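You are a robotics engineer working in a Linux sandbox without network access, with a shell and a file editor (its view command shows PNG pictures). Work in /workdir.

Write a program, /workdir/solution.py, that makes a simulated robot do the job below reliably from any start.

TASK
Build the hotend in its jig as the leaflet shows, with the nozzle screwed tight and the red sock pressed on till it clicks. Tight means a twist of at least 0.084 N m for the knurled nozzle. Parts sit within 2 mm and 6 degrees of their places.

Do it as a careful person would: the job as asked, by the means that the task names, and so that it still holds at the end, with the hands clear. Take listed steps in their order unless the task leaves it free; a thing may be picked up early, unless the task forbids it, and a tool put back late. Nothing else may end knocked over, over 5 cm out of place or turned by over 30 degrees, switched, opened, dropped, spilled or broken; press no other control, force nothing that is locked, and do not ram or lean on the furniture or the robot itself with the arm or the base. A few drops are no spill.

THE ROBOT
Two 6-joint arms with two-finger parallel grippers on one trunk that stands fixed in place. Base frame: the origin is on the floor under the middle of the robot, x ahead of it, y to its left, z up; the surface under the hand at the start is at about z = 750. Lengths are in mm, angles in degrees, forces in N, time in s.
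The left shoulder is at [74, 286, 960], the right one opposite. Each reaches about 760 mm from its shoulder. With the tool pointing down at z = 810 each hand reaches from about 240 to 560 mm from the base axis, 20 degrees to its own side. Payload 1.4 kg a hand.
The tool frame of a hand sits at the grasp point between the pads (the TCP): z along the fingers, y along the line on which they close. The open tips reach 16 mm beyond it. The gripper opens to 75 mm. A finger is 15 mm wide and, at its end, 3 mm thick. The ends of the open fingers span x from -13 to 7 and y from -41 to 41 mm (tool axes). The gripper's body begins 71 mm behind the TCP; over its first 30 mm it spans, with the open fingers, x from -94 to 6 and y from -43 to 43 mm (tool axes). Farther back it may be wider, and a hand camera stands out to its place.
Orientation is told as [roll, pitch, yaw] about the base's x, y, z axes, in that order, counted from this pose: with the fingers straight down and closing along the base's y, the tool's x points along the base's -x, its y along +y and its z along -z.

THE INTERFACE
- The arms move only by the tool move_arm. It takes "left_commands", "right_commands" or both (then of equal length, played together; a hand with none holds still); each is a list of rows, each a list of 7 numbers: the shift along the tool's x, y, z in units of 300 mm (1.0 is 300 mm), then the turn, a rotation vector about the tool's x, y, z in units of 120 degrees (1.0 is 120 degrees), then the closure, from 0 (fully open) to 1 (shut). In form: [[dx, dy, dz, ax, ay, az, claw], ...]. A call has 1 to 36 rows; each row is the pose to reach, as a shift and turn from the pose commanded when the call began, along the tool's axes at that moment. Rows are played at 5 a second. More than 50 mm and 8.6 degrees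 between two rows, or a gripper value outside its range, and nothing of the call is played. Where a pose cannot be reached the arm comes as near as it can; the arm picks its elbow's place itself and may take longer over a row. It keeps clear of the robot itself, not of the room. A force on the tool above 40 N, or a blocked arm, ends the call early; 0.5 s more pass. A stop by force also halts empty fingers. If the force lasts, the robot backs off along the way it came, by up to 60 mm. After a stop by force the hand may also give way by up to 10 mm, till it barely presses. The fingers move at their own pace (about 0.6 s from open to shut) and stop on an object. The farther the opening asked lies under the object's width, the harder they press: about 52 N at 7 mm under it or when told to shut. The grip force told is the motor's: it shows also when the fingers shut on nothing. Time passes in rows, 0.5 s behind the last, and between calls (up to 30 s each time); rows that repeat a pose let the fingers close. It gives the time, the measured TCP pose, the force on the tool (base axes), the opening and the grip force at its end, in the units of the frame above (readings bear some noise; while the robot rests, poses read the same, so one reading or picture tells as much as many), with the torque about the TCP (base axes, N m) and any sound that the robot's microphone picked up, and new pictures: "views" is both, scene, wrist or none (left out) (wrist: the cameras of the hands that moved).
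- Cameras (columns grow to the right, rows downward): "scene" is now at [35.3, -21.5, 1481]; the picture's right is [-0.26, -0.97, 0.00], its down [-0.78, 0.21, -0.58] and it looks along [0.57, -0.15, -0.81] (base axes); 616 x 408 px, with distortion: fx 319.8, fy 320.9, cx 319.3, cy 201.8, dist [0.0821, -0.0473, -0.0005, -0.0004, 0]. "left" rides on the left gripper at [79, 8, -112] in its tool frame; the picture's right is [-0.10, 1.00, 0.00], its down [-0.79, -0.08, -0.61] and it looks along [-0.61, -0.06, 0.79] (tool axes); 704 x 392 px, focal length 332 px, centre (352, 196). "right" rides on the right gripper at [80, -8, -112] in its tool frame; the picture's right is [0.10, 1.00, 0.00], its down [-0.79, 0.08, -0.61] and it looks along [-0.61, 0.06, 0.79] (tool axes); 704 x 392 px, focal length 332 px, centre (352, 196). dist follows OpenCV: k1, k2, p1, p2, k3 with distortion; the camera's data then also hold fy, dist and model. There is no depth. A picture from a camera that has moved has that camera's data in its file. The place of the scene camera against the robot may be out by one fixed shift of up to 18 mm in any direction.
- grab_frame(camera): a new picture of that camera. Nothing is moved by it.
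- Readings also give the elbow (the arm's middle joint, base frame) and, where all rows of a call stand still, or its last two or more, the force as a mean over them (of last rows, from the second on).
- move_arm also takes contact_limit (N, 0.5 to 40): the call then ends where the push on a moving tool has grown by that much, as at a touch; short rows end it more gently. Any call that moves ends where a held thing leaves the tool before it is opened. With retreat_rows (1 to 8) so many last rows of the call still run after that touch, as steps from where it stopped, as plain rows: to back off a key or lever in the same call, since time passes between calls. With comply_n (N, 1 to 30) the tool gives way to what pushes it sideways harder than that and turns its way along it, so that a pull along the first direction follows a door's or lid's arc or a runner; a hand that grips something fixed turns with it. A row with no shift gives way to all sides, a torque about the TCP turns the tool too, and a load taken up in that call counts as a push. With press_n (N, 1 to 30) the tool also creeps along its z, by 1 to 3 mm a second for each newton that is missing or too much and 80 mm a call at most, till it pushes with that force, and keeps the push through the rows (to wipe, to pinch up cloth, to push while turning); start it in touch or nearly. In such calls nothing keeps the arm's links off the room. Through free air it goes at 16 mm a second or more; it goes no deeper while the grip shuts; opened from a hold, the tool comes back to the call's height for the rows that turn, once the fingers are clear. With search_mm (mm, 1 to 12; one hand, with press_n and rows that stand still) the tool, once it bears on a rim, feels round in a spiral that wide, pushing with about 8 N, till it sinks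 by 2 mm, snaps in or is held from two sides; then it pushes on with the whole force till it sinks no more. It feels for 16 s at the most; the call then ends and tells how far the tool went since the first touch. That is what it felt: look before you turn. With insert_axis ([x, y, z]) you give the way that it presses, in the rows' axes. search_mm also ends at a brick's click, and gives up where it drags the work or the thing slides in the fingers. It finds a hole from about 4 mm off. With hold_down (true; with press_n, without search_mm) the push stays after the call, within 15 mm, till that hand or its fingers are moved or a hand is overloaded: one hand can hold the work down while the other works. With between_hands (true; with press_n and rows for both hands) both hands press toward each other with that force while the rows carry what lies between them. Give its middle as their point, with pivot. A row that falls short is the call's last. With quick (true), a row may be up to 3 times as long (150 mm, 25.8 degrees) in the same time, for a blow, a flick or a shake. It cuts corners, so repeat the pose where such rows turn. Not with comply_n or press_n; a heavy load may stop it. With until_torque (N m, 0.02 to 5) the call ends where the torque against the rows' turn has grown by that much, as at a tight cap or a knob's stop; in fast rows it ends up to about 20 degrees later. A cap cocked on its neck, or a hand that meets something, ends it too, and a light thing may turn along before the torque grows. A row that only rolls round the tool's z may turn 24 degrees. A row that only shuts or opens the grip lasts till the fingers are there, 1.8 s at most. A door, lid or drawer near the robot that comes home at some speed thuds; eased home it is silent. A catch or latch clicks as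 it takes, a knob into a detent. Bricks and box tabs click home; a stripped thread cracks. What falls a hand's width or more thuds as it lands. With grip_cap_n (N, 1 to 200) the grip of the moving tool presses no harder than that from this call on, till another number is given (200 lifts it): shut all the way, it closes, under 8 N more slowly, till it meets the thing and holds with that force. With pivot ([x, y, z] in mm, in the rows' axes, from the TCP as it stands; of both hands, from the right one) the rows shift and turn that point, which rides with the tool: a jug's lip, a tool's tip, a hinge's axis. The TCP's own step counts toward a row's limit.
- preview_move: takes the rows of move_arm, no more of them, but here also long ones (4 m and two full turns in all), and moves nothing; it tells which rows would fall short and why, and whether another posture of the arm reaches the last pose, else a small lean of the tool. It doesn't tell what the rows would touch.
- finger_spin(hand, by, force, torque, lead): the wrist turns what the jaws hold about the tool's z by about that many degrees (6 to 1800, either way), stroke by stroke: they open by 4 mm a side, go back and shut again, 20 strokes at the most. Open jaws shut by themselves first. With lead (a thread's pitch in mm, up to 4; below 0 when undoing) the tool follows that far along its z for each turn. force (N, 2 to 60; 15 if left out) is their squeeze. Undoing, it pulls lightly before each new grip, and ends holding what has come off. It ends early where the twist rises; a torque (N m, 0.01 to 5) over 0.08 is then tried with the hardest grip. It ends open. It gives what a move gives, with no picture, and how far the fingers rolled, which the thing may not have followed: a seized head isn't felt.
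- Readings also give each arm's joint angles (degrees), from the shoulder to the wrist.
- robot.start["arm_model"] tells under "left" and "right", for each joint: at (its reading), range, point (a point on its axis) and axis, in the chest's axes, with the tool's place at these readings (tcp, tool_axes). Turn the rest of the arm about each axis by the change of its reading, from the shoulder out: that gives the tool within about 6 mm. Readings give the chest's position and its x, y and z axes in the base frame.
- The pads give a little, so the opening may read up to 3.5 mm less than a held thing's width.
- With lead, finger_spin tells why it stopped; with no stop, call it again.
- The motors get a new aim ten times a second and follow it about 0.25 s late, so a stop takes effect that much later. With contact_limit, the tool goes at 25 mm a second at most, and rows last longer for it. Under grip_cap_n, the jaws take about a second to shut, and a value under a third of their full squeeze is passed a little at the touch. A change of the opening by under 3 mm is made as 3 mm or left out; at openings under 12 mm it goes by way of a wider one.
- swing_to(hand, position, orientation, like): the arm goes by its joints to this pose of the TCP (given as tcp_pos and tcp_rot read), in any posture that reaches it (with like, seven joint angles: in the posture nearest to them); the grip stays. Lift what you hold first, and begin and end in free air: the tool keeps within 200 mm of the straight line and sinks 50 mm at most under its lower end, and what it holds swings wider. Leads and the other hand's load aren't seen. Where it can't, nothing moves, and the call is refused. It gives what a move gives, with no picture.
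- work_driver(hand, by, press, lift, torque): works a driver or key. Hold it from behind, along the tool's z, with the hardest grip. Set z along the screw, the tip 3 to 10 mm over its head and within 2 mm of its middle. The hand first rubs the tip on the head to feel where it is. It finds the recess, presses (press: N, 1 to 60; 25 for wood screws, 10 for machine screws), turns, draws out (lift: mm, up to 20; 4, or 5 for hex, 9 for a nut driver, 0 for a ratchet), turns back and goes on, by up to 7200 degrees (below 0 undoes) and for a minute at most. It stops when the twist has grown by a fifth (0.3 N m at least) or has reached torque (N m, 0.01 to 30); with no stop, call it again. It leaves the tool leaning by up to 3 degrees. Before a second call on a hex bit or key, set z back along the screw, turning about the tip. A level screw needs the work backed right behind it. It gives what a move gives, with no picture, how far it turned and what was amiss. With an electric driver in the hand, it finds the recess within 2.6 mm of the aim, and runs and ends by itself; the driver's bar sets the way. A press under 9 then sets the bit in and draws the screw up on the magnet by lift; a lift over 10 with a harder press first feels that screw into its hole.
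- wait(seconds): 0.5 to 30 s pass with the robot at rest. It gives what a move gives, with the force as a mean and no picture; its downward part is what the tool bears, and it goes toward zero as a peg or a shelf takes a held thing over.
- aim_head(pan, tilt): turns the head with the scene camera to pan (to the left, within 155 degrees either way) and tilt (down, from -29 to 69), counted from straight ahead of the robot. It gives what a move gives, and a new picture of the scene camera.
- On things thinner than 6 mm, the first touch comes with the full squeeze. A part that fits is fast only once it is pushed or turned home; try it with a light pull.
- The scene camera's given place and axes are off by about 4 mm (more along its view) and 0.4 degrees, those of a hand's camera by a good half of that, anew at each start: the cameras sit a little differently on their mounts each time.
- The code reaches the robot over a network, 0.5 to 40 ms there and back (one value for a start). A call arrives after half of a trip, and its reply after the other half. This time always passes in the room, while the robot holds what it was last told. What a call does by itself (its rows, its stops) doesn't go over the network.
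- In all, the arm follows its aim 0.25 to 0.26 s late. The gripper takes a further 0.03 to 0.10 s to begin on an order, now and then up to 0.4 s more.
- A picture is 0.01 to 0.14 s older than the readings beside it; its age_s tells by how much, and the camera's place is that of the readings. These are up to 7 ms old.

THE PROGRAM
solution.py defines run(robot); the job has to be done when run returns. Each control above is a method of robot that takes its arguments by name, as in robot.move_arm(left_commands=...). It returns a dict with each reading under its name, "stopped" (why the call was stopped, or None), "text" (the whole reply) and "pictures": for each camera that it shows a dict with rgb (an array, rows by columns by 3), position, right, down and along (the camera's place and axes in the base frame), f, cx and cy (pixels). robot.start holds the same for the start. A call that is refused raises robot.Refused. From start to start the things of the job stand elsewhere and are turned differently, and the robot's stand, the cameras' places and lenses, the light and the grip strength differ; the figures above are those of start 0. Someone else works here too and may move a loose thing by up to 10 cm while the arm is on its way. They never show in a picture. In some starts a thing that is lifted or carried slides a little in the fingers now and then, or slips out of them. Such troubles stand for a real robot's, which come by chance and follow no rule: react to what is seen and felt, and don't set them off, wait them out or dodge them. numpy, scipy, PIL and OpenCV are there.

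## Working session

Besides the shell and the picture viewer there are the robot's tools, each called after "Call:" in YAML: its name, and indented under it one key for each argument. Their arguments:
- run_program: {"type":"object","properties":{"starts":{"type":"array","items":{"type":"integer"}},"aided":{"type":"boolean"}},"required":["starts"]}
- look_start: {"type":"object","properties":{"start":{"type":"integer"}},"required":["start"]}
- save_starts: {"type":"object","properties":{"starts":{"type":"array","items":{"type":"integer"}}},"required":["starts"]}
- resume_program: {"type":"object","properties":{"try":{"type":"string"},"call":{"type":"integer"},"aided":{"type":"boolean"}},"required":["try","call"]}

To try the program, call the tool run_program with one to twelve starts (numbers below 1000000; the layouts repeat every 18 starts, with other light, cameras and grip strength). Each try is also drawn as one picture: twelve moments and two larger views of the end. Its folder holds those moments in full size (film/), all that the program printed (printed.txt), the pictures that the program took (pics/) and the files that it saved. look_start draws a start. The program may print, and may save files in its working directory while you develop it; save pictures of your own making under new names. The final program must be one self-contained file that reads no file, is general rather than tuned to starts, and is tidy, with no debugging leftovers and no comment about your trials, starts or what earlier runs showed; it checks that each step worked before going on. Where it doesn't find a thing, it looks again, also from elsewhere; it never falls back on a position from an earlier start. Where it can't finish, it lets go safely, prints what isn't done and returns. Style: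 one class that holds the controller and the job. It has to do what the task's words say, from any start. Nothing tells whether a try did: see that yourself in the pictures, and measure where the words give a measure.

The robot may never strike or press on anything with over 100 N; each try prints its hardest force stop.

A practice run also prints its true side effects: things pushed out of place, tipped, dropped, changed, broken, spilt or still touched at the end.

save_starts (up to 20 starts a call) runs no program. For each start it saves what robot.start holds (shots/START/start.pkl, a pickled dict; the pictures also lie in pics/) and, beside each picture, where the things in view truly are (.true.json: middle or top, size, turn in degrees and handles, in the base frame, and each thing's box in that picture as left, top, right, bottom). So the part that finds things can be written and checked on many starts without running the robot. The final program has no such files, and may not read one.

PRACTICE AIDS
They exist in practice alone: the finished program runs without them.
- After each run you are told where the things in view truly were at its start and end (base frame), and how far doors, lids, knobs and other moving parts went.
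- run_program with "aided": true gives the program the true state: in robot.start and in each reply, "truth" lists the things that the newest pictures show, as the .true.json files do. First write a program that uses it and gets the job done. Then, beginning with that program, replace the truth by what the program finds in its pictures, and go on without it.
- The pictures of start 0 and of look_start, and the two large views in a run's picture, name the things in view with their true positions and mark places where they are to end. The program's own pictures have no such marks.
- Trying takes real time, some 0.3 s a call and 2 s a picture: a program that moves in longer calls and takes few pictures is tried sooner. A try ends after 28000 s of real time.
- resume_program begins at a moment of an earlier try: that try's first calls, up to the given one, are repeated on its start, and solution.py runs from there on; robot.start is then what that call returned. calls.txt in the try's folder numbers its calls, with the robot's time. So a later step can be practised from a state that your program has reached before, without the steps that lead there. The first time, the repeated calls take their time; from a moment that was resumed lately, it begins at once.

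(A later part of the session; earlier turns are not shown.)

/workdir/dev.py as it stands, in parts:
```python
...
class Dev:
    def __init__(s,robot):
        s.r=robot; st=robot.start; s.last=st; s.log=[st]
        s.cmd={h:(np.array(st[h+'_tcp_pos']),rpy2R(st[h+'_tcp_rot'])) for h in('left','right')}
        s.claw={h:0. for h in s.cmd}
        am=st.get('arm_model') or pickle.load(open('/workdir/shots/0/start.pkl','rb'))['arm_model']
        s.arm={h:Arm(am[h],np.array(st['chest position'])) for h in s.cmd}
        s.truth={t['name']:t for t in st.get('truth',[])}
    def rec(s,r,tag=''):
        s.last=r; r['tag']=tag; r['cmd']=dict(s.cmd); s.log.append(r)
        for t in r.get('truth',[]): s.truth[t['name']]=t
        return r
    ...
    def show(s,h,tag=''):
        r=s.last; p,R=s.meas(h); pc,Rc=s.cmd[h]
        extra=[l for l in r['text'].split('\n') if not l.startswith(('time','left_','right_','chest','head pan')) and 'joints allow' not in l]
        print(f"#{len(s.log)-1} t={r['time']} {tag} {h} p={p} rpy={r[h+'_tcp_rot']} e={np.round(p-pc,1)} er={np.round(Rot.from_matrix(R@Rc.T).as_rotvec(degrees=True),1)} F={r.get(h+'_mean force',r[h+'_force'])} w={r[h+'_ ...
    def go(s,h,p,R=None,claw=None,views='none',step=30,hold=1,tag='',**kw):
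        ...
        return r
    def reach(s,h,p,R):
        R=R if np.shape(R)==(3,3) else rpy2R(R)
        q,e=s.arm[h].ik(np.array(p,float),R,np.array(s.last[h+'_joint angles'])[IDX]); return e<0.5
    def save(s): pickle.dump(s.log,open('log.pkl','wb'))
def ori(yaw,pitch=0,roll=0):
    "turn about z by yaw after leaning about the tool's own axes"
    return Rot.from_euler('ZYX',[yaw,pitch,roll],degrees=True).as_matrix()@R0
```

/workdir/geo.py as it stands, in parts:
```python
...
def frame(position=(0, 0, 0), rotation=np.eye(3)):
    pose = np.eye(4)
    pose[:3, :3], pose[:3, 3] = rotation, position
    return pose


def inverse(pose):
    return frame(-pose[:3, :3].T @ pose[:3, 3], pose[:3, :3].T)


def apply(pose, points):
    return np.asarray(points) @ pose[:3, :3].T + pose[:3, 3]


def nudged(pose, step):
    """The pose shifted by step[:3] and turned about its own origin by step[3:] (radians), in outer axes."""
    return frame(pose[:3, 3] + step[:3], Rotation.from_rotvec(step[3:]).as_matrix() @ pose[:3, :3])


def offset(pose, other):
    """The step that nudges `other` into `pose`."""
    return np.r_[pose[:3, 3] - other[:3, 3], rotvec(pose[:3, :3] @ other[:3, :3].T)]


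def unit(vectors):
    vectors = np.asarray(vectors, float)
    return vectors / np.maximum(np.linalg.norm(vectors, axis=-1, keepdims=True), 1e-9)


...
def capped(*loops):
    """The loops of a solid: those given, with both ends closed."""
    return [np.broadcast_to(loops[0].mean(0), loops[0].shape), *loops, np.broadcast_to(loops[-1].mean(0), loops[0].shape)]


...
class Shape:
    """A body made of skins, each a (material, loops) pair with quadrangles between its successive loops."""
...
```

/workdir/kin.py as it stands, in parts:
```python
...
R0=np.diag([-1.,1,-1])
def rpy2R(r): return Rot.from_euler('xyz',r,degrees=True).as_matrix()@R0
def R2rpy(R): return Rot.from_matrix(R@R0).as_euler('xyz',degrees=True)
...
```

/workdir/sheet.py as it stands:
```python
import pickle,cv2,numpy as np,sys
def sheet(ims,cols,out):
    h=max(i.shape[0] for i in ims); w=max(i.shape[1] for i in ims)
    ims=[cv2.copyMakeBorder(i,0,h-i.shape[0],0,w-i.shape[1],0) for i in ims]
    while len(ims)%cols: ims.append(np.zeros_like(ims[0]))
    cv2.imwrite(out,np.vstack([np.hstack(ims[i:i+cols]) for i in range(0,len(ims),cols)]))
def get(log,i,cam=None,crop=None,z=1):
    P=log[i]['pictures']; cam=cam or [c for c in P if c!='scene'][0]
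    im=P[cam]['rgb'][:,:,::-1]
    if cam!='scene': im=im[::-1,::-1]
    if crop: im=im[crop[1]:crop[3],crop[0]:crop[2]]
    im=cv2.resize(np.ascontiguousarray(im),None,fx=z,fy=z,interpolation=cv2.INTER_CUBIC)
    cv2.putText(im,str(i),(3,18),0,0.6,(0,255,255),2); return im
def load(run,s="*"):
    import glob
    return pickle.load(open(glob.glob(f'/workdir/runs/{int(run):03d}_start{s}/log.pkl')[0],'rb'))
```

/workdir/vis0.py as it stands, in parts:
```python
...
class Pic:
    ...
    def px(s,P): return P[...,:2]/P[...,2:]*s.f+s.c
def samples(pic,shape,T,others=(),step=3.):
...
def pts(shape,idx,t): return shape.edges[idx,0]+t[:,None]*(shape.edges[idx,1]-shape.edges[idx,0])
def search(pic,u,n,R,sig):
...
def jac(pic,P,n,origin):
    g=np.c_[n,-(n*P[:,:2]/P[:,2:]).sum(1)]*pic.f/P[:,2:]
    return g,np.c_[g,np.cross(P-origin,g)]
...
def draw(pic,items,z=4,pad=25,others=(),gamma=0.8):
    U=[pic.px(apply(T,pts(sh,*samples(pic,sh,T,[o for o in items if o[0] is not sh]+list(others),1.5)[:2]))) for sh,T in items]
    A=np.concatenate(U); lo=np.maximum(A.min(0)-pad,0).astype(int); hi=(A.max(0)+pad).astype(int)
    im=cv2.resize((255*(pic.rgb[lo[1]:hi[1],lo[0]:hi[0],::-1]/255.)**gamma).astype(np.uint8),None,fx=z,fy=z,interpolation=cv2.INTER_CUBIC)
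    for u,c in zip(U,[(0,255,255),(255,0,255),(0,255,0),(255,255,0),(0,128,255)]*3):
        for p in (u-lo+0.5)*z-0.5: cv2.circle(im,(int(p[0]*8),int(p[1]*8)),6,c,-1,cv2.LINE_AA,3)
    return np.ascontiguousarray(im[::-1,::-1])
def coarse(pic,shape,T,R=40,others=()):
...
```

```bash
cd /workdir; export OPENBLAS_NUM_THREADS=1; cat > an3.py <<'E'
from vis0 import *; from sheet import *; from kin import *
np.set_printoptions(precision=2,suppress=True,linewidth=200)
out=pickle.load(open('jigfits.pkl','rb'))
def skew(v): return np.array([[0,-v[2],v[1]],[v[2],0,-v[0]],[-v[1],v[0],0]])
DATA={}
for run,s in((5,2),(5,5),(5,14)):
    L=load(run,s); a=Arm(L[0]['arm_model']['right'],np.array(L[0]['chest position'])); rows=[]
    for o in out:
        if o[1]!=s: continue
        _,_,i,W,sc,T,H,C=o; r=L[i]; q=np.array(r['right_joint angles'])[IDX]
        qc,_=a.ik(*r['cmd']['right'],q); qm,_=a.ik(np.array(r['right_tcp_pos']),rpy2R(r['right_tcp_rot']),q)
        p,R,P,A=a.fk(qm,True); Wm=C@T; e=offset(W,Wm); c=Wm[:3,3]+[0,0,25]
        e[:3]+=np.cross(e[3:],[0,0,25])
        Jq=np.vstack([np.cross(A,c-P).T,A.T])*np.pi/180
        hand=p+R@[-44,0,-100]
        masses=[(1,(P[1]+P[2])/2,1.3),(2,(P[2]+P[3])/2,1.0),(3,(P[3]+P[4])/2,.45),(4,P[5],.4),(5,hand,.8)]
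        tau=np.array([sum(m*9.81e-3*np.cross(x-P[j],-Z)@A[j] for k,x,m in masses if k>=j) for j in range(6)])
        Jc=np.block([[C[:3,:3],-skew(c-C[:3,3])@C[:3,:3]*np.pi/180],[np.zeros((3,3)),C[:3,:3]*np.pi/180]])
        rows.append(dict(e=e,Jq=Jq,tau=tau,dir=np.clip((qc-qm)/0.25,-1,1),Jc=Jc,q=qm,C=C,c=c,R=R,P=P,A=A,T=T))
    DATA[s]=rows
Wt=np.diag([1/.4]*3+[1/np.radians(.25)]*3)
def cols(d,name):
    Jq=d['Jq']
    if name=='off': return Jq,[1.5]*6
    if name=='cam': return d['Jc'],[2]*3+[.3]*3
    if name=='jig': return np.eye(6)[:,[0,1,5]]*[1,1,np.pi/180],[.3,.3,.3]
    if name=='tau': return (Jq*d['tau'])[:,1:],[.3,.3,1,2,2]
    if name=='dir': return Jq*d['dir'],[.5]*6
    if name=='sgn': return (Jq*np.tanh(d['tau']/.05))[:,3:],[1]*3
    if name=='gain': return Jq*np.radians(d['q']-[0,50,60,60,90,0]),[1]*6
    if name=='f': return np.r_[d['C'][:3,2]*d['T'][2,3]/100,0,0,0][:,None],[1]
    if name=='base': return np.block([[np.eye(3),-skew(d['c']-d['P'][0])[:,:2]*np.pi/180],[np.zeros((3,3)),np.eye(3)[:,:2]*np.pi/180]]),[2,2,2,.5,.5]
    if name=='len': return np.vstack([unit(np.diff(d['P'][1:4],axis=0)).T,np.zeros((3,2))]),[1,1]
if __name__=='__main__':
  for names in(['off','cam','jig'],['off','cam','jig','tau'],['off','cam','jig','tau','dir'],['off','cam','jig','tau','sgn'],['off','cam','jig','tau','gain'],['off','cam','jig','tau','f'],['off','cam','jig','tau','base','len'],['off','cam','jig','tau','dir','sgn','gain','f','base','len']):
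    print(names)
    for s,rows in DATA.items():
        A=np.array([np.hstack([cols(d,n)[0] for n in names]) for d in rows]); sg=np.concatenate([cols(rows[0],n)[1] for n in names]); E=np.array([d['e'] for d in rows])
        Aw=(Wt@A).reshape(-1,len(sg)); Ew=(E@Wt).ravel(); w=np.ones(len(Ew))
        for _ in range(5):
            x=np.linalg.solve(Aw.T@(Aw*w[:,None])+np.diag(1/sg**2),Aw.T@(w*Ew)); w=1/(1+((Ew-Aw@x)/3)**2)
        res=E-A@x; res[:,3:]=np.degrees(res[:,3:]); print('  ',s,'rms',res.std(0))
        if len(names)>8 or names[-1] in('sgn','dir'):
            k=0;o=[]
            for n in names: m=len(cols(rows[0],n)[1]); o.append(f'{n}{x[k:k+m]}'); k+=m
            print('      ',*o)
E
python3 an3.py
```

```text
['off', 'cam', 'jig']
   2 rms [1.03 1.04 2.04 0.55 0.52 0.37]
   5 rms [1.95 0.96 1.02 0.6  0.36 0.32]
   14 rms [0.79 1.38 1.75 0.4  0.64 0.28]
['off', 'cam', 'jig', 'tau']
   2 rms [1.1  1.09 1.21 0.52 0.61 0.37]
   5 rms [0.72 0.83 1.03 0.63 0.26 0.33]
   14 rms [0.6  1.36 1.7  0.37 0.65 0.29]
['off', 'cam', 'jig', 'tau', 'dir']
   2 rms [1.1  0.96 1.17 0.52 0.61 0.34]
       off[-0.43 -2.02  1.17 -2.69 -0.34  3.76] cam[ 2.5   0.21 -4.06 -0.41 -0.22 -0.11] jig[-0.5  -0.18  0.08] tau[ 0.19  0.13  0.1  -0.   -0.  ] dir[-0.09 -0.04 -0.03 -0.04 -0.03  0.1 ]
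   5 rms [0.69 0.82 1.04 0.63 0.26 0.31]
       off[ 0.1   2.41 -1.18  2.01  0.89  2.2 ] cam[ 1.05 -0.05 -5.61 -0.1  -0.39 -0.25] jig[ 0.13  0.06 -0.34] tau[-0.06 -0.2   1.11 -1.27  0.  ] dir[-0.13 -0.02 -0.01  0.01 -0.02 -0.08]
   14 rms [0.55 1.1  1.65 0.38 0.64 0.25]
       off[ 1.21  0.27 -0.37  0.34  2.43 -0.7 ] cam[ 1.47 -1.26 -1.95 -0.51 -0.17 -0.26] jig[ 0.16  0.15 -0.4 ] tau[ 0.01 -0.05  0.69  0.21  0.01] dir[-0.2  -0.05 -0.06 -0.12 -0.11 -0.09]
['off', 'cam', 'jig', 'tau', 'sgn']
   2 rms [1.1  1.09 1.21 0.52 0.61 0.37]
       off[-0.45 -2.09  1.64 -2.68 -0.35  3.67] cam[ 2.3   0.04 -3.48 -0.41 -0.21 -0.1 ] jig[-0.44 -0.15  0.02] tau[ 0.18  0.05  0.26 -0.26 -0.  ] sgn[-0.01  0.03 -0.01]
   5 rms [0.72 0.84 1.03 0.63 0.26 0.33]
       off[ 0.05  2.36 -1.17  2.07  0.89  2.22] cam[ 0.98 -0.03 -5.15 -0.1  -0.4  -0.24] jig[ 0.16  0.06 -0.31] tau[-0.06 -0.2   1.07 -1.54  0.01] sgn[0.04 0.03 0.03]
   14 rms [0.58 1.34 1.7  0.37 0.65 0.29]
       off[ 1.19  0.22  0.51  0.29  2.45 -0.71] cam[ 1.16 -1.23 -1.22 -0.44 -0.17 -0.24] jig[ 0.23  0.2  -0.44] tau[-0.   -0.2   0.8  -0.56  0.01] sgn[0.06 0.08 0.04]
['off', 'cam', 'jig', 'tau', 'gain']
   2 rms [1.09 1.04 1.23 0.51 0.56 0.37]
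   5 rms [0.63 0.83 1.05 0.61 0.26 0.32]
   14 rms [0.63 1.34 1.68 0.38 0.64 0.25]
['off', 'cam', 'jig', 'tau', 'f']
   2 rms [1.04 1.   1.21 0.5  0.62 0.37]
   5 rms [0.71 0.86 1.   0.64 0.26 0.33]
   14 rms [0.6  1.36 1.7  0.37 0.65 0.29]
['off', 'cam', 'jig', 'tau', 'base', 'len']
   2 rms [1.05 1.06 1.13 0.52 0.51 0.35]
   5 rms [0.74 0.85 0.88 0.59 0.28 0.29]
   14 rms [0.53 1.32 1.43 0.4  0.56 0.28]
['off', 'cam', 'jig', 'tau', 'dir', 'sgn', 'gain', 'f', 'base', 'len']
   2 rms [1.04 0.8  1.14 0.5  0.5  0.33]
       off[-0.47  0.7   0.36 -2.07 -0.56  3.67] cam[ 2.21  1.11  0.53 -0.29 -0.16 -0.07] jig[-0.13 -0.05 -0.07] tau[ 0.06 -0.11  0.26 -1.4  -0.  ] dir[-0.18  0.02 -0.   -0.02 -0.09  0.03] sgn[ 0.05  0.06 -0.01] gain[ 0.41 -0.18  0.05  0.19  0.21  0.09] f[-1.6] base[-5.82 -2.05 -2.24 -0.28 -0.54] len[ 0.16 -1.19]
   5 rms [0.66 0.82 0.82 0.6  0.27 0.27]
       off[-0.11  0.98 -0.76  1.26  0.63  2.1 ] cam[ 0.48 -0.13 -2.82 -0.21 -0.26 -0.11] jig[ 0.01  0.04 -0.23] tau[ 0.06 -0.17  0.78 -0.48  0.  ] dir[-0.11 -0.01 -0.    0.02  0.   -0.13] sgn[ 0.1  -0.01  0.01] gain[-0.42 -1.22  0.15  0.53 -0.1   0.02] f[-1.14] base[ 0.61  1.84  2.04 -0.64 -0.05] len[ 1.12 -0.45]
   14 rms [0.4  0.96 1.43 0.39 0.54 0.23]
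       off[ 0.73 -0.02  0.17  0.27  1.92 -0.95] cam[ 0.47 -2.18 -1.93 -0.59  0.05 -0.03] jig[ 0.02  0.06 -0.34] tau[ 0.05 -0.1   0.58  0.3   0.  ] dir[-0.22 -0.04 -0.04 -0.08 -0.08 -0.11] sgn[0.11 0.13 0.02] gain[ 0.27 -0.1   0.14  0.19 -0.03  0.1 ] f[0.19] base[ 0.78  2.88  0.11 -0.63 -0.8 ] len[0.38 0.06]
```

```bash
cd /workdir; export OPENBLAS_NUM_THREADS=1; cat > an4.py <<'E'
from an3 import *
for s,rows in DATA.items():
    names=['off','cam','jig','tau']
    A=np.array([np.hstack([cols(d,n)[0] for n in names]) for d in rows]); sg=np.concatenate([cols(rows[0],n)[1] for n in names]); E=np.array([d['e'] for d in rows])
    Aw=(Wt@A).reshape(-1,len(sg)); Ew=(E@Wt).ravel()
    x=np.linalg.solve(Aw.T@Aw+np.diag(1/sg**2),Aw.T@Ew); res=E-A@x
    if s==5: continue
    for k in np.argsort([d['q'][4] for d in rows]):
        d=rows[k]; print(np.round(d['q']).astype(int),'dq',np.linalg.solve(d['Jq'],res[k]),'cam',d['C'][:3,:3].T@res[k,:3],np.degrees(d['C'][:3,:3].T@res[k,3:]))
    print()
E
python3 an4.py; python3 -c "import matplotlib" 
```

```text
[  0  16 110  49  72 -84] dq [-0.57  0.33 -0.36  0.45 -0.34 -0.72] cam [ 0.18 -1.03 -1.61] [-0.28  0.2   0.09]
[   1   24   95   56   72 -102] dq [-0.07 -1.46  2.05 -1.69 -0.24  0.25] cam [-0.5   1.13  0.1 ] [ 0.09 -0.85 -0.68]
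[ -2   8 120  36  73 -56] dq [-0.47  0.37 -0.46  0.38 -0.47 -0.96] cam [-0.74 -0.05 -0.83] [-0.23  0.5  -0.17]
[  0  27  95  55  73 -80] dq [ 0.28  0.08 -0.15  0.05  0.26  0.34] cam [-0.11  0.13  0.82] [ 0.25 -0.01  0.08]
[ -4   9 116  40  74 -63] dq [-0.83  1.07 -1.81  1.84 -0.62 -1.43] cam [-0.77  0.09 -3.08] [-0.09  0.95  0.3 ]
[  5  33  83  66  77 -67] dq [-0.32 -0.8   1.15 -0.79 -0.66 -0.67] cam [ 0.65  1.33 -0.13] [-0.78  0.06 -0.54]
[  4  31  81  72  79 -82] dq [ 0.73 -0.39  0.45 -0.3   0.87  0.61] cam [ 0.83 -0.38  0.75] [ 0.92 -0.01 -0.2 ]
[ 6 28 98 51 81 69] dq [ 0.39  0.54 -1.52  1.88  0.28  0.4 ] cam [-0.37 -0.45 -3.  ] [ 0.2  -0.86 -0.46]
[  3  30  83  71  82 -92] dq [-0.19 -2.44  3.57 -2.62 -0.37 -0.23] cam [0.74 1.1  0.  ] [-0.19 -1.06 -1.14]
[  6  31  84  66  82 -59] dq [ 0.35 -0.71  0.82 -0.55  0.74  0.68] cam [-0.3  -0.7  -1.03] [ 0.51 -0.69 -0.19]
[15 31 84 65 88 45] dq [-0.05 -0.93  1.48 -1.12  0.13 -0.3 ] cam [-1.17  0.09  0.36] [-0.53  0.37 -0.05]
[ 17   7 120  35  88  -9] dq [ 0.25  0.26 -0.37  0.33  0.33  0.22] cam [ 0.04 -0.09  0.08] [ 0.29 -0.14 -0.13]
[ 16   0 127  35  88  -4] dq [-1.13 -0.2  -1.18  2.36 -1.41 -1.32] cam [ 1.12  0.17 -5.22] [0.76 1.08 0.56]
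[ 14  40  73  76  88 -85] dq [ 0.71 -1.19  1.88 -1.46  0.81  0.83] cam [0.11 0.53 0.76] [ 0.93 -0.65 -0.36]
[17 23 92 66 90 39] dq [-0.17 -0.54  1.21 -1.06 -0.06 -0.19] cam [-0.76 -0.98  1.54] [-0.29  0.23  0.15]
[ 16  27  98  50  94 -57] dq [ 0.45  0.77 -1.08  0.75  0.35  0.04] cam [-0.23  1.23  1.54] [ 0.46  0.45 -0.21]
[ 18  16 105  48  94  55] dq [-0.6  -0.35  0.69 -0.82 -0.72 -0.71] cam [0.22 0.1  1.2 ] [0.18 0.62 0.37]
[ 20  24 103  47  96 -72] dq [ 0.42  0.54 -0.38  0.02  0.54  0.58] cam [-0.82 -0.24  1.71] [ 0.52 -0.07  0.13]
[ 22   4 128  28  98  28] dq [-0.18  0.77 -0.35 -0.4  -0.15 -0.3 ] cam [ 0.58 -0.51  3.15] [ 0.07  0.14 -0.06]
[ 20  26  94  57  98 -39] dq [ 0.12  0.04 -0.21  0.3   0.25  0.27] cam [-0.15  0.01 -0.86] [ 0.25 -0.16  0.03]
[ 29  19 102  52 104  30] dq [-0.47 -0.41  0.7  -0.85 -0.59 -0.6 ] cam [ 0.39 -0.25  1.48] [-0.18  0.53  0.4 ]
[ 28  29  91  55 104  71] dq [ 0.51  0.89 -1.06  0.76  0.71  1.15] cam [ 0.85 -0.5  -0.2 ] [-0.42 -0.86 -0.01]
[ 27  19 106  47 105  28] dq [-0.33  0.03  0.13 -0.38 -0.36 -0.44] cam [ 0.05 -0.12  1.44] [-0.    0.31  0.16]
[ 29  31  91  62 106 102] dq [ 0.76  0.53 -0.14  0.1   1.23  1.39] cam [-0.19 -0.21  1.  ] [-1.3  -0.42  0.34]
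[ 33  40  76  72 113  96] dq [ 0.38  0.27 -0.06  0.    0.66  1.28] cam [0.24 0.   0.27] [-0.71 -0.56  0.64]
[ 34  32  85  67 113 103] dq [ 0.55  0.67 -0.6   0.48  0.69  1.39] cam [ 0.23 -0.35 -0.4 ] [-0.76 -0.56  0.42]

[ 12  16 110  49  72 -84] dq [ 0.22 -0.12 -0.08  0.03  0.62  0.17] cam [-0.62 -0.88 -1.21] [ 0.6  -0.02 -0.14]
[  8   8 121  36  73 -57] dq [ 0.7  -0.31  0.5  -0.81  0.6   0.64] cam [-0.17  0.37  2.17] [ 0.18 -0.31 -0.48]
[  12   25   95   56   73 -102] dq [ 0.24 -0.79  1.06 -0.91  0.24  0.14] cam [-0.11  0.33  0.29] [ 0.38 -0.19 -0.49]
[ 11  25  98  54  74 -80] dq [-0.51  1.65 -3.58  3.71 -0.04 -1.47] cam [ 0.41  1.58 -5.3 ] [0.11 1.53 0.57]
[  7   8 118  40  74 -64] dq [ 0.66 -0.18  0.17 -0.36  0.54  0.34] cam [0.22 0.47 1.7 ] [ 0.3  -0.   -0.47]
[ 15  32  83  66  77 -68] dq [ 0.37 -0.16  0.15 -0.3   0.3   0.18] cam [-0.44  0.73  1.01] [ 0.24 -0.08 -0.37]
[ 15  31  81  72  79 -82] dq [ 0.39 -0.2   0.23 -0.29  0.33  0.2 ] cam [-0.37  0.47  0.79] [ 0.35 -0.02 -0.31]
[ 17  28 100  51  81  69] dq [ 0.78 -0.73  0.78 -0.61  1.04  0.93] cam [ 0.03 -0.56 -0.71] [-1.1  -0.1   0.02]
[ 14  29  85  70  82 -91] dq [ 0.42 -0.26  0.47 -0.5   0.09  0.28] cam [-0.49  1.17  2.  ] [ 0.15 -0.05 -0.27]
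[ 17  30  86  65  82 -59] dq [-0.41  1.58 -3.53  3.29  0.06 -0.62] cam [-0.62  1.29 -5.6 ] [0.6  0.92 0.66]
[25 30 85 64 87 44] dq [ 0.57 -0.68  1.04 -0.9   1.    0.78] cam [-0.57  0.57  0.73] [-1.02 -0.47 -0.14]
[ 28   7 120  36  88 -10] dq [ 0.36 -0.35  0.42 -0.28  0.44  0.39] cam [ 0.25  0.06 -0.54] [-0.11 -0.33 -0.2 ]
[ 28   0 127  35  88  -3] dq [ 0.6  -0.48  0.68 -0.57  0.8   0.41] cam [-0.27 -0.07 -0.36] [-0.26 -0.42 -0.54]
[ 26  40  74  76  89 -85] dq [ 0.34  1.1  -1.91  1.4   0.47  0.27] cam [-0.72  0.5  -0.53] [0.52 0.51 0.33]
[28 22 93 65 90 40] dq [ 0.55  0.04  0.2  -0.13  0.55  1.  ] cam [-0.19 -1.24  0.37] [-0.23 -0.68  0.04]
[ 28  15 107  48  94  55] dq [ 0.38 -0.35  0.59 -0.5   0.42  0.37] cam [ 0.22 -0.45 -0.12] [-0.45 -0.02  0.01]
[ 28  26  99  50  95 -58] dq [ 0.41  0.31 -0.1  -0.11  0.15  0.31] cam [0.76 0.93 2.44] [ 0.13  0.08 -0.08]
[29 39 69 78 97  1] dq [ 0.09  0.41 -0.68  0.46  0.03  0.46] cam [0.34 0.62 0.13] [ 0.18 -0.24  0.26]
[ 32  24 104  47  97 -72] dq [-0.24  1.34 -2.84  3.11 -0.14 -0.33] cam [ 0.43  0.29 -2.65] [0.25 1.44 0.77]
[ 34   4 128  28  98  28] dq [ 0.28  0.07  0.23 -0.5   0.35  0.13] cam [ 0.48 -0.08  0.91] [-0.3  -0.06 -0.17]
[ 31  26  95  57  98 -39] dq [ 1.53  0.48 -0.51  0.75  2.09  2.08] cam [ 0.96 -0.65 -0.39] [ 1.76 -1.16 -0.31]
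[ 40  19 103  51 104  29] dq [ 0.25  0.56 -0.63  0.6   0.22  0.58] cam [ 0.37 -1.03 -0.3 ] [ 0.35 -0.41 -0.05]
[ 38  29  92  55 104  70] dq [ 0.36 -0.28  1.01 -0.97  0.65  0.28] cam [-0.37 -1.09  1.32] [-0.7   0.02  0.  ]
[ 40  31  91  62 106 102] dq [ 0.3   0.28  0.22 -0.36  0.65  0.61] cam [ 0.18 -0.7   1.87] [-0.67 -0.16  0.24]
[ 44  40  77  71 112  96] dq [ 0.07 -0.16  0.62 -0.63  0.13  0.14] cam [ 0.29 -1.17  0.84] [-0.14  0.05  0.22]
[ 45  32  87  66 113 104] dq [ 0.31 -0.09  0.81 -0.78  0.47  0.38] cam [ 0.03 -1.53  1.08] [-0.46  0.13  0.26]
Traceback (most recent call last):
  File "<string>", line 1, in <module>
    import matplotlib
ModuleNotFoundError: No module named 'matplotlib'
```

```bash
cd /workdir; python3 - <<'E'
s=open('dev.py').read()
s=s.replace('''stop={r['stopped']}",*extra)''','''stop={r['stopped']}",*extra,file=s.out,flush=True)''').replace("s.r=robot;","s.r=robot; s.out=open('log.txt','w');")
s=s.replace("    def reach(","""    def swing(s,h,p,R):
        R=R if np.shape(R)==(3,3) else rpy2R(R)
        r=s.r.swing_to(hand=h,position=[float(x) for x in p],orientation=[float(x) for x in R2rpy(R)]); s.cmd[h]=(np.array(p,float),R); s.rec(r,'swing'); s.show(h)
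    def reach(""")
open('dev.py','w').write(s)
E
cat > solution.py <<'E'
import sys,time; sys.path.insert(0,'/workdir')
from dev import *
def run(robot):
    d=Dev(robot)
    d.swing('left',[330,300,950],R0); d.swing('right',[330,-300,950],R0)
    d.go('right',[330,-110,880],R0,claw=1)
    d.go('left',[300,150,960],ori(-60,-30))
    for p,R in(([330,0,960],ori(-85,-52)),([330,-50,935],ori(-85,-52))):
        d.go('left',p,R,views='wrist',tag='side')
    d.go('left',[330,20,960],ori(-85,-52),claw=0)
    for yaw in(45,90,-30):
        d.go('right',[330,-110,880],ori(yaw),claw=0.6)
        d.rec(robot.grab_frame(camera='left'),'g') if 0 else d.go('left',[330,20,961],ori(-85,-52),views='wrist',tag='side')
    d.go('left',[330,300,950],R0)
    d.go('right',[300,-200,850],ori(0,5),claw=0)
    for c in(0,.2,.4,.6,.8,1): d.go('right',[300,-200,850],claw=c,hold=3,views='wrist',tag='f')
    d.go('right',[330,-300,950],R0)
    d.go('left',[300,200,850],ori(0,5),claw=0)
    for c in(0,.2,.4,.6,.8,1): d.go('left',[300,200,850],claw=c,hold=3,views='wrist',tag='f')
    r=robot.grab_frame(camera='left'); print(r.keys(),r['text'])
    d.save()
E
```

```text
(no output)
```

Call:
run_program:
  starts: [4]

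```text
start 4: the program ran to its end; ended at 48 s after 30 calls; force stops 0; side effects: none; picture: runs/006_start4/film.png
truly, at the start (base frame, mm): hotend jig middle [526.0, -277.0, 772.0], turned -102.0 degrees; finned cooler middle [558.0, -175.0, 778.0], turned 109.0 degrees; fan shroud middle [506.0, -131.0, 767.0], turned -179.0 degrees; small fan middle [529.0, -50.0, 769.0], turned -90.0 degrees; insulator ring middle [513.0, 0.0, 759.0], turned -90.0 degrees; heater core middle [471.0, 66.0, 758.0], turned 141.0 degrees; knurled nozzle middle [494.0, 108.0, 762.0], turned -7.0 degrees; silicone sock middle [550.0, 64.0, 765.0], turned 81.0 degrees; rough bracket middle [520.0, 420.0, 771.0], turned -90.0 degrees; reflow hot plate start button middle [552.0, 475.0, 778.0], slid to -0.0 (shut 0.0, open 3.0); hotend tray middle [529.0, -45.0, 763.0], turned -90.0 degrees; pasted board middle [525.0, 300.0, 756.0], turned -86.0 degrees; leaflet middle [676.0, -315.0, 919.0], turned -90.0 degrees; battery cell middle [520.0, 225.0, 759.0], turned 0.0 degrees; battery cell middle [510.0, 190.0, 759.0], turned 0.0 degrees; cell charger test button middle [630.0, 340.0, 775.0], slid to -0.0 (shut 0.0, open 3.0)
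truly, at the end (base frame, mm): hotend jig middle [526.0, -277.0, 772.0], turned -102.0 degrees; finned cooler middle [558.0, -175.0, 778.0], turned 109.0 degrees; fan shroud middle [506.0, -131.0, 767.0], turned -179.0 degrees; small fan middle [529.0, -50.0, 769.0], turned -90.0 degrees; insulator ring middle [513.0, 0.0, 759.0], turned -90.0 degrees; heater core middle [471.0, 66.0, 758.0], turned 141.0 degrees; knurled nozzle middle [494.0, 108.0, 762.0], turned -7.0 degrees; silicone sock middle [550.0, 64.0, 765.0], turned 81.0 degrees; battery cell middle [510.0, 190.0, 759.0], turned 0.0 degrees; battery cell middle [520.0, 225.0, 759.0], turned 0.0 degrees; pasted board middle [525.0, 300.0, 756.0], turned -86.0 degrees; rough bracket middle [520.0, 420.0, 771.0], turned -90.0 degrees; test fan middle [619.0, 140.0, 792.0], turned to 0.0 degrees (shut 0.0, open 360.0); leaflet middle [676.0, -315.0, 919.0], turned -90.0 degrees; hotend tray middle [529.0, -45.0, 763.0], turned -90.0 degrees; reflow hot plate start button middle [552.0, 475.0, 778.0], slid to -0.0 (shut 0.0, open 3.0)
truly, parts that move: reflow hot plate start button slides from 0 (shut) to 3 (open) mm: -0 at the start, -0 to -0 on the way, -0 at the end; cell charger test button slides from 0 (shut) to 3 (open) mm: -0 at the start, -0 to -0 on the way, -0 at the end; test fan turns from 0 (shut) to 360 (open) degrees: 0 at the start, 0 to 0 on the way, 0 at the end; insert press knob slides from 0 (shut) to 75 (open) mm: -0 at the start, -0 to -0 on the way, -0 at the end; bench power supply output button slides from 0 (shut) to 3 (open) mm: -0 at the start, -0 to -0 on the way, -0 at the end
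dict_keys(['stopped', 'text', 'taken', 'pictures']) taken
```

```bash
cd /workdir; python3 -c "
from sheet import *
L=load(6)
sheet([(255*(get(L,i)/255.)**0.6).astype('uint8') for i,r in enumerate(L) if r.get('tag')=='side'][:4],2,'v/a.png')
"
```

```text
(no output)
```

View /workdir/v/a.png

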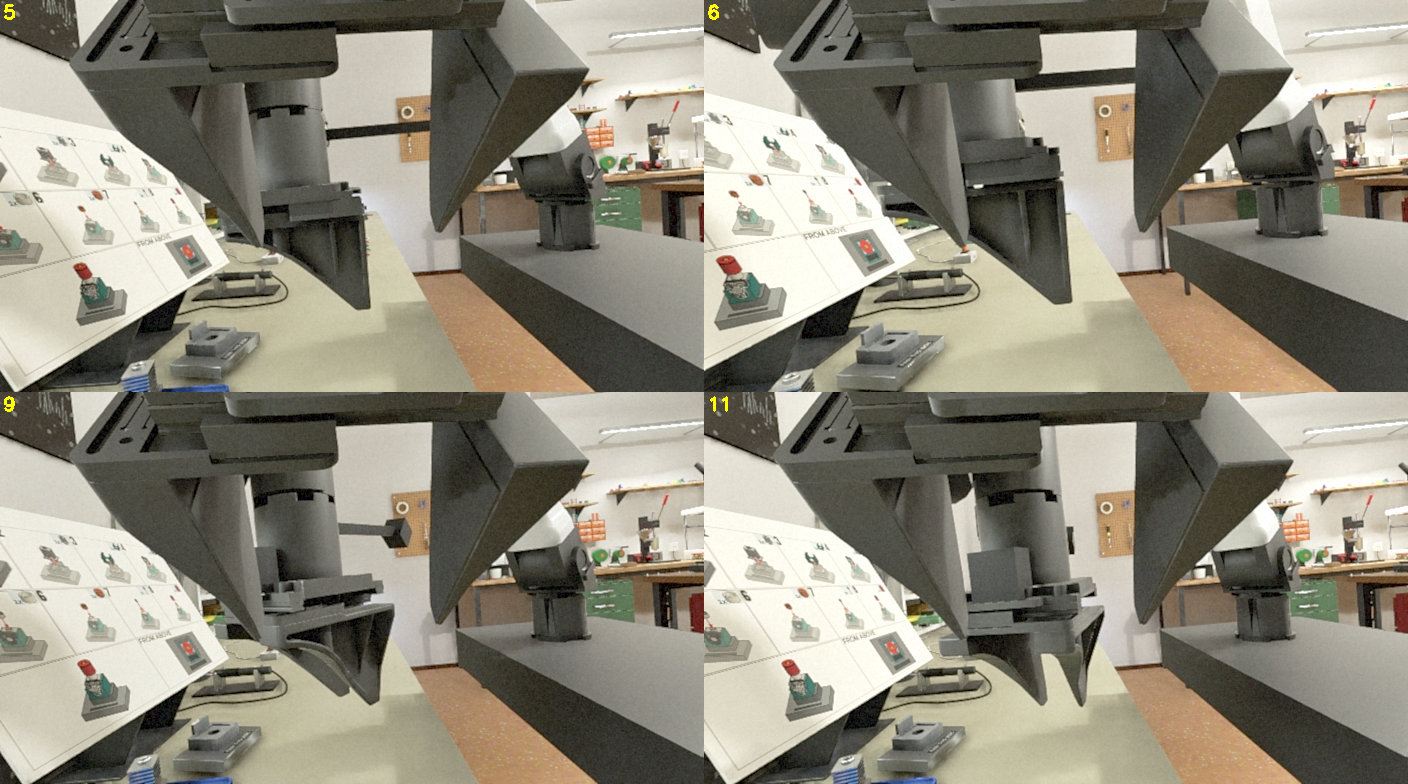

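```bash
cd /workdir; export OPENBLAS_NUM_THREADS=1; cat > m_fin.py <<'E'
from vis0 import *; from sheet import *; from kin import rpy2R
import inspect
def fingers(w,zt=16,f0=4.5,b0=-5,o0=2,f1=5,b1=-20,o1=7,f2=6,b2=-42,o2=20,f3=6,b3=-75,o3=27,i2=0,i3=1,z1=-6,z2=-35,z3=-50):
    S=[]
    for s in(1,-1):
        L=[np.array([[f,s*(w/2+i),z],[b,s*(w/2+i),z],[b,s*(w/2+min(o,3+i)+.01),z],[f,s*(w/2+o),z]]) for z,f,b,o,i in((zt,f0,b0,o0,0),(z1,f1,b1,o1,0),(z2,f2,b2,o2,i2),(z3,f3,b3,o3,i3))]
        S.append((9,capped(*L)))
    return Shape(*S)
def tool(r,h): return frame(r[h+'_tcp_pos'],rpy2R(r[h+'_tcp_rot']))
if __name__=='__main__':
    par={k:v.default for k,v in inspect.signature(fingers).parameters.items() if k!='w'}
    L=load(6); ims=[]
    for i,r in enumerate(L):
        if r.get('tag')=='f' and round(r[list(r['pictures'])[0]+'_width']) in(30,75):
            h=list(r['pictures'])[0]; pic=Pic(r['pictures'][h]); T=inverse(pic.pose)@tool(r,h); print(h,inverse(T).round(3)[:3].tolist())
            pic.rgb=pic.rgb; ims.append(draw(pic,[(fingers(r[h+'_width']),T)],2,15,gamma=.55))
    for i in(6,):
        r=L[i]; pic=Pic(r['pictures']['left']); T=inverse(pic.pose)@tool(r,'right'); sh=fingers(r['right_width']); T,_=coarse(pic,sh,T,50); ims.append(draw(pic,[(sh,T)],3,15,gamma=.55))
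    sheet([ims[0],ims[2],ims[1],ims[4]],2,'v/a.png')
E
python3 m_fin.py
```

```text
right [[0.101, -0.787, -0.609, 79.336], [0.995, 0.08, 0.062, -7.728], [-0.0, -0.612, 0.791, -112.53]]
right [[0.1, -0.787, -0.609, 79.361], [0.995, 0.079, 0.061, -7.586], [-0.0, -0.612, 0.791, -112.685]]
left [[-0.095, -0.788, -0.609, 79.49], [0.995, -0.075, -0.058, 8.142], [0.0, -0.611, 0.791, -112.516]]
left [[-0.095, -0.788, -0.609, 79.307], [0.995, -0.075, -0.058, 7.748], [-0.001, -0.612, 0.791, -112.598]]
```

View /workdir/v/a.png

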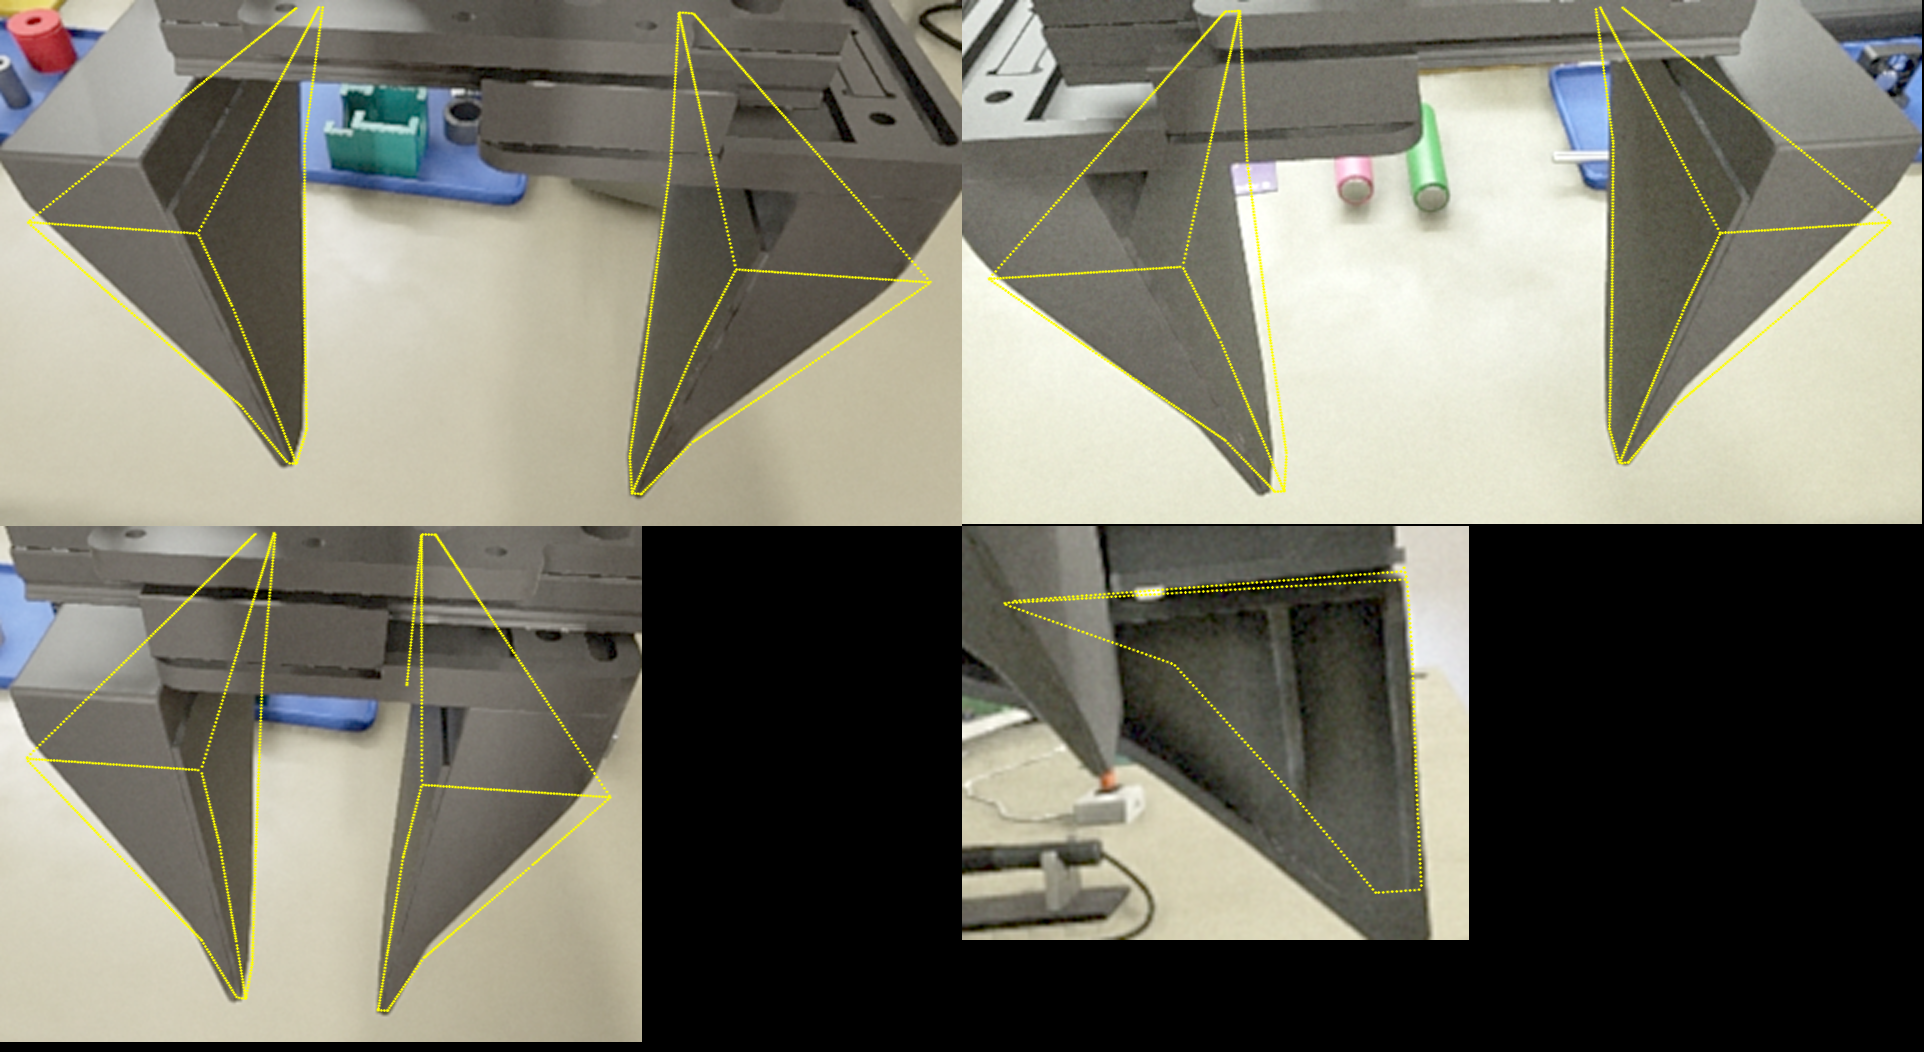

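```bash
cd /workdir; export OPENBLAS_NUM_THREADS=1; cat > m_fin2.py <<'E'
from vis0 import *; from sheet import *; from m_fin import tool
import inspect
np.set_printoptions(precision=2,suppress=True,linewidth=200)
def fingers(w,zt=16,f0=4.5,b0=-5,o0=2.5,f1=5,b1=-22,o1=7,f2=6,b2=-60,o2=22,i0=0,i1=0,i2=0,z1=-6,z2=-42,j0=0,j1=0,j2=0,c=1):
    S=[]
    for s in(1,-1):
        L=[np.array([[f,s*(w/2+j+c*k),z],[f-c*k,s*(w/2+j),z],[b,s*(w/2+i),z],[b,s*(w/2+i+2),z],[f,s*(w/2+o),z]]) for z,f,b,o,i,j,k in((zt,f0,b0,o0,i0,j0,.3),(z1,f1,b1,o1,i1,j1,1),(z2,f2,b2,o2,i2,j2,1),(-58,f2,-80,o2+5,i2,j2,1))]
        S.append((9,capped(*L)))
    return Shape(*S)
par={k:v.default for k,v in inspect.signature(fingers).parameters.items() if k!='w'}
V=[]; G={}
for run,s in((6,4),(5,2),(5,5),(5,14)):
  L=load(run,s)
  for i,r in enumerate(L):
    if r.get('tag')=='f' or (r.get('tag')=='cal' and i%2):
        h=list(r['pictures'])[0]; pic=Pic(r['pictures'][h]); T=inverse(pic.pose)@tool(r,h)
        if r[h+'_width']>10: G.setdefault((s,h),[T,T]); V.append((pic,(s,h),r[h+'_width']))
free=['o0','o1','o2','b1','b2','f1','f2','z1','b0','i2']
for it,sig in enumerate((4,4,3,3,2,2,1.5,1,1,.7,.7)):
    keys=list(G); m=len(free); n=m+6*len(keys); A=np.zeros((n,n)); b=np.zeros(n); sc=[]
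    for pic,key,w in V:
        T=G[key][0]; sh=fingers(w,**par); idx,t,nn=samples(pic,sh,T,(),3); P0=pts(sh,idx,t)
        ok=(P0[:,2]>-40)&((np.abs(P0[:,1])>w/2+2)|(P0[:,0]<0)); idx,t,nn,P0=idx[ok],t[ok],nn[ok],P0[ok]
        P=apply(T,P0); r,q=search(pic,pic.px(P),nn,int(2*sig+1),sig); g,J=jac(pic,P,nn,np.zeros(3)); wt=q/(1+(r/(0.8*sig))**2)**2; sc.append(wt.mean())
        K=np.zeros((len(r),n)); 
        if it>2: K[:,:m]=np.array([(g*((pts(fingers(w,**{**par,k:par[k]+.01}),idx,t)-P0)@T[:3,:3].T)).sum(1)/.01 for k in free]).T
        k=m+6*keys.index(key); K[:,k:k+6]=J; A+=K.T@(K*wt[:,None])*.1; b+=K.T@(wt*r)*.1
    A[:m,:m]+=np.eye(m)*.3
    for j,key in enumerate(keys):
        k=m+6*j; Pi=np.diag([1/4]*3+[1/.005**2]*3); A[k:k+6,k:k+6]+=Pi; b[k:k+6]-=Pi@offset(G[key][0]@inverse(G[key][1]),np.eye(4))
    x=np.linalg.solve(A,b)
    for k,d in zip(free,x): par[k]+=d
    for j,key in enumerate(keys): G[key][0]=nudged(np.eye(4),x[m+6*j:m+6*j+6])@G[key][0]
print(np.mean(sc),",".join("%s=%.2f"%(k,par[k]) for k in free))
for key in G:
    e=offset(inverse(G[key][0]),inverse(G[key][1])); print(key,e[:3],np.degrees(e[3:]),'tcp in cam',G[key][0][:3,3]-G[key][1][:3,3])
ims=[draw(V[k][0],[(fingers(V[k][2],**par),G[V[k][1]][0])],2,5,gamma=.55)[200:] for k in(0,3,5,9)]
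r=load(6)[6]; pic=Pic(r['pictures']['left']); T=inverse(pic.pose)@tool(r,'right'); sh=fingers(0,**par); T,_=coarse(pic,sh,T,50); print(T[:3,3]); ims.append(draw(pic,[(sh,T)],2,15,gamma=.55))
sheet([ims[0],ims[1],ims[2],ims[4]],2,'v/a.png')
E
time python3 m_fin2.py
```

```text
0.400901039719161 o0=2.86,o1=7.57,o2=20.43,b1=-26.33,b2=-61.69,f1=4.74,f2=5.09,z1=-10.89,b0=-7.06,i2=2.86
(4, 'right') [-0.95 -0.1   0.59] [ 0.17 -0.06  0.09] tcp in cam [ 0.65 -0.48 -1.04]
(4, 'left') [-2.31 -1.95  3.7 ] [-0.02 -0.06  0.06] tcp in cam [ 1.74  0.16 -4.45]
(2, 'right') [-0.91  0.94  2.78] [-0.4   0.09  0.18] tcp in cam [-1.38  1.04 -2.81]
(2, 'left') [-0.93 -0.82 -0.32] [ 0.16  0.   -0.03] tcp in cam [ 0.99 -1.02 -0.37]
(5, 'right') [ 0.7  -0.95 -2.6 ] [ 0.19 -0.03 -0.08] tcp in cam [ 1.16 -0.98  2.53]
(5, 'left') [ 0.26 -0.38 -0.25] [-0.02  0.08  0.03] tcp in cam [0.42 0.23 0.34]
(14, 'right') [-1.26  0.57  0.03] [ 0.05 -0.17 -0.05] tcp in cam [-0.37 -1.41 -0.85]
(14, 'left') [1.92 0.81 0.89] [-0.04  0.11 -0.03] tcp in cam [-0.73  2.38  0.52]
[ -3.09 -48.09 205.7 ]
real	0m14.612s
user	0m13.693s
sys	0m0.765s
```

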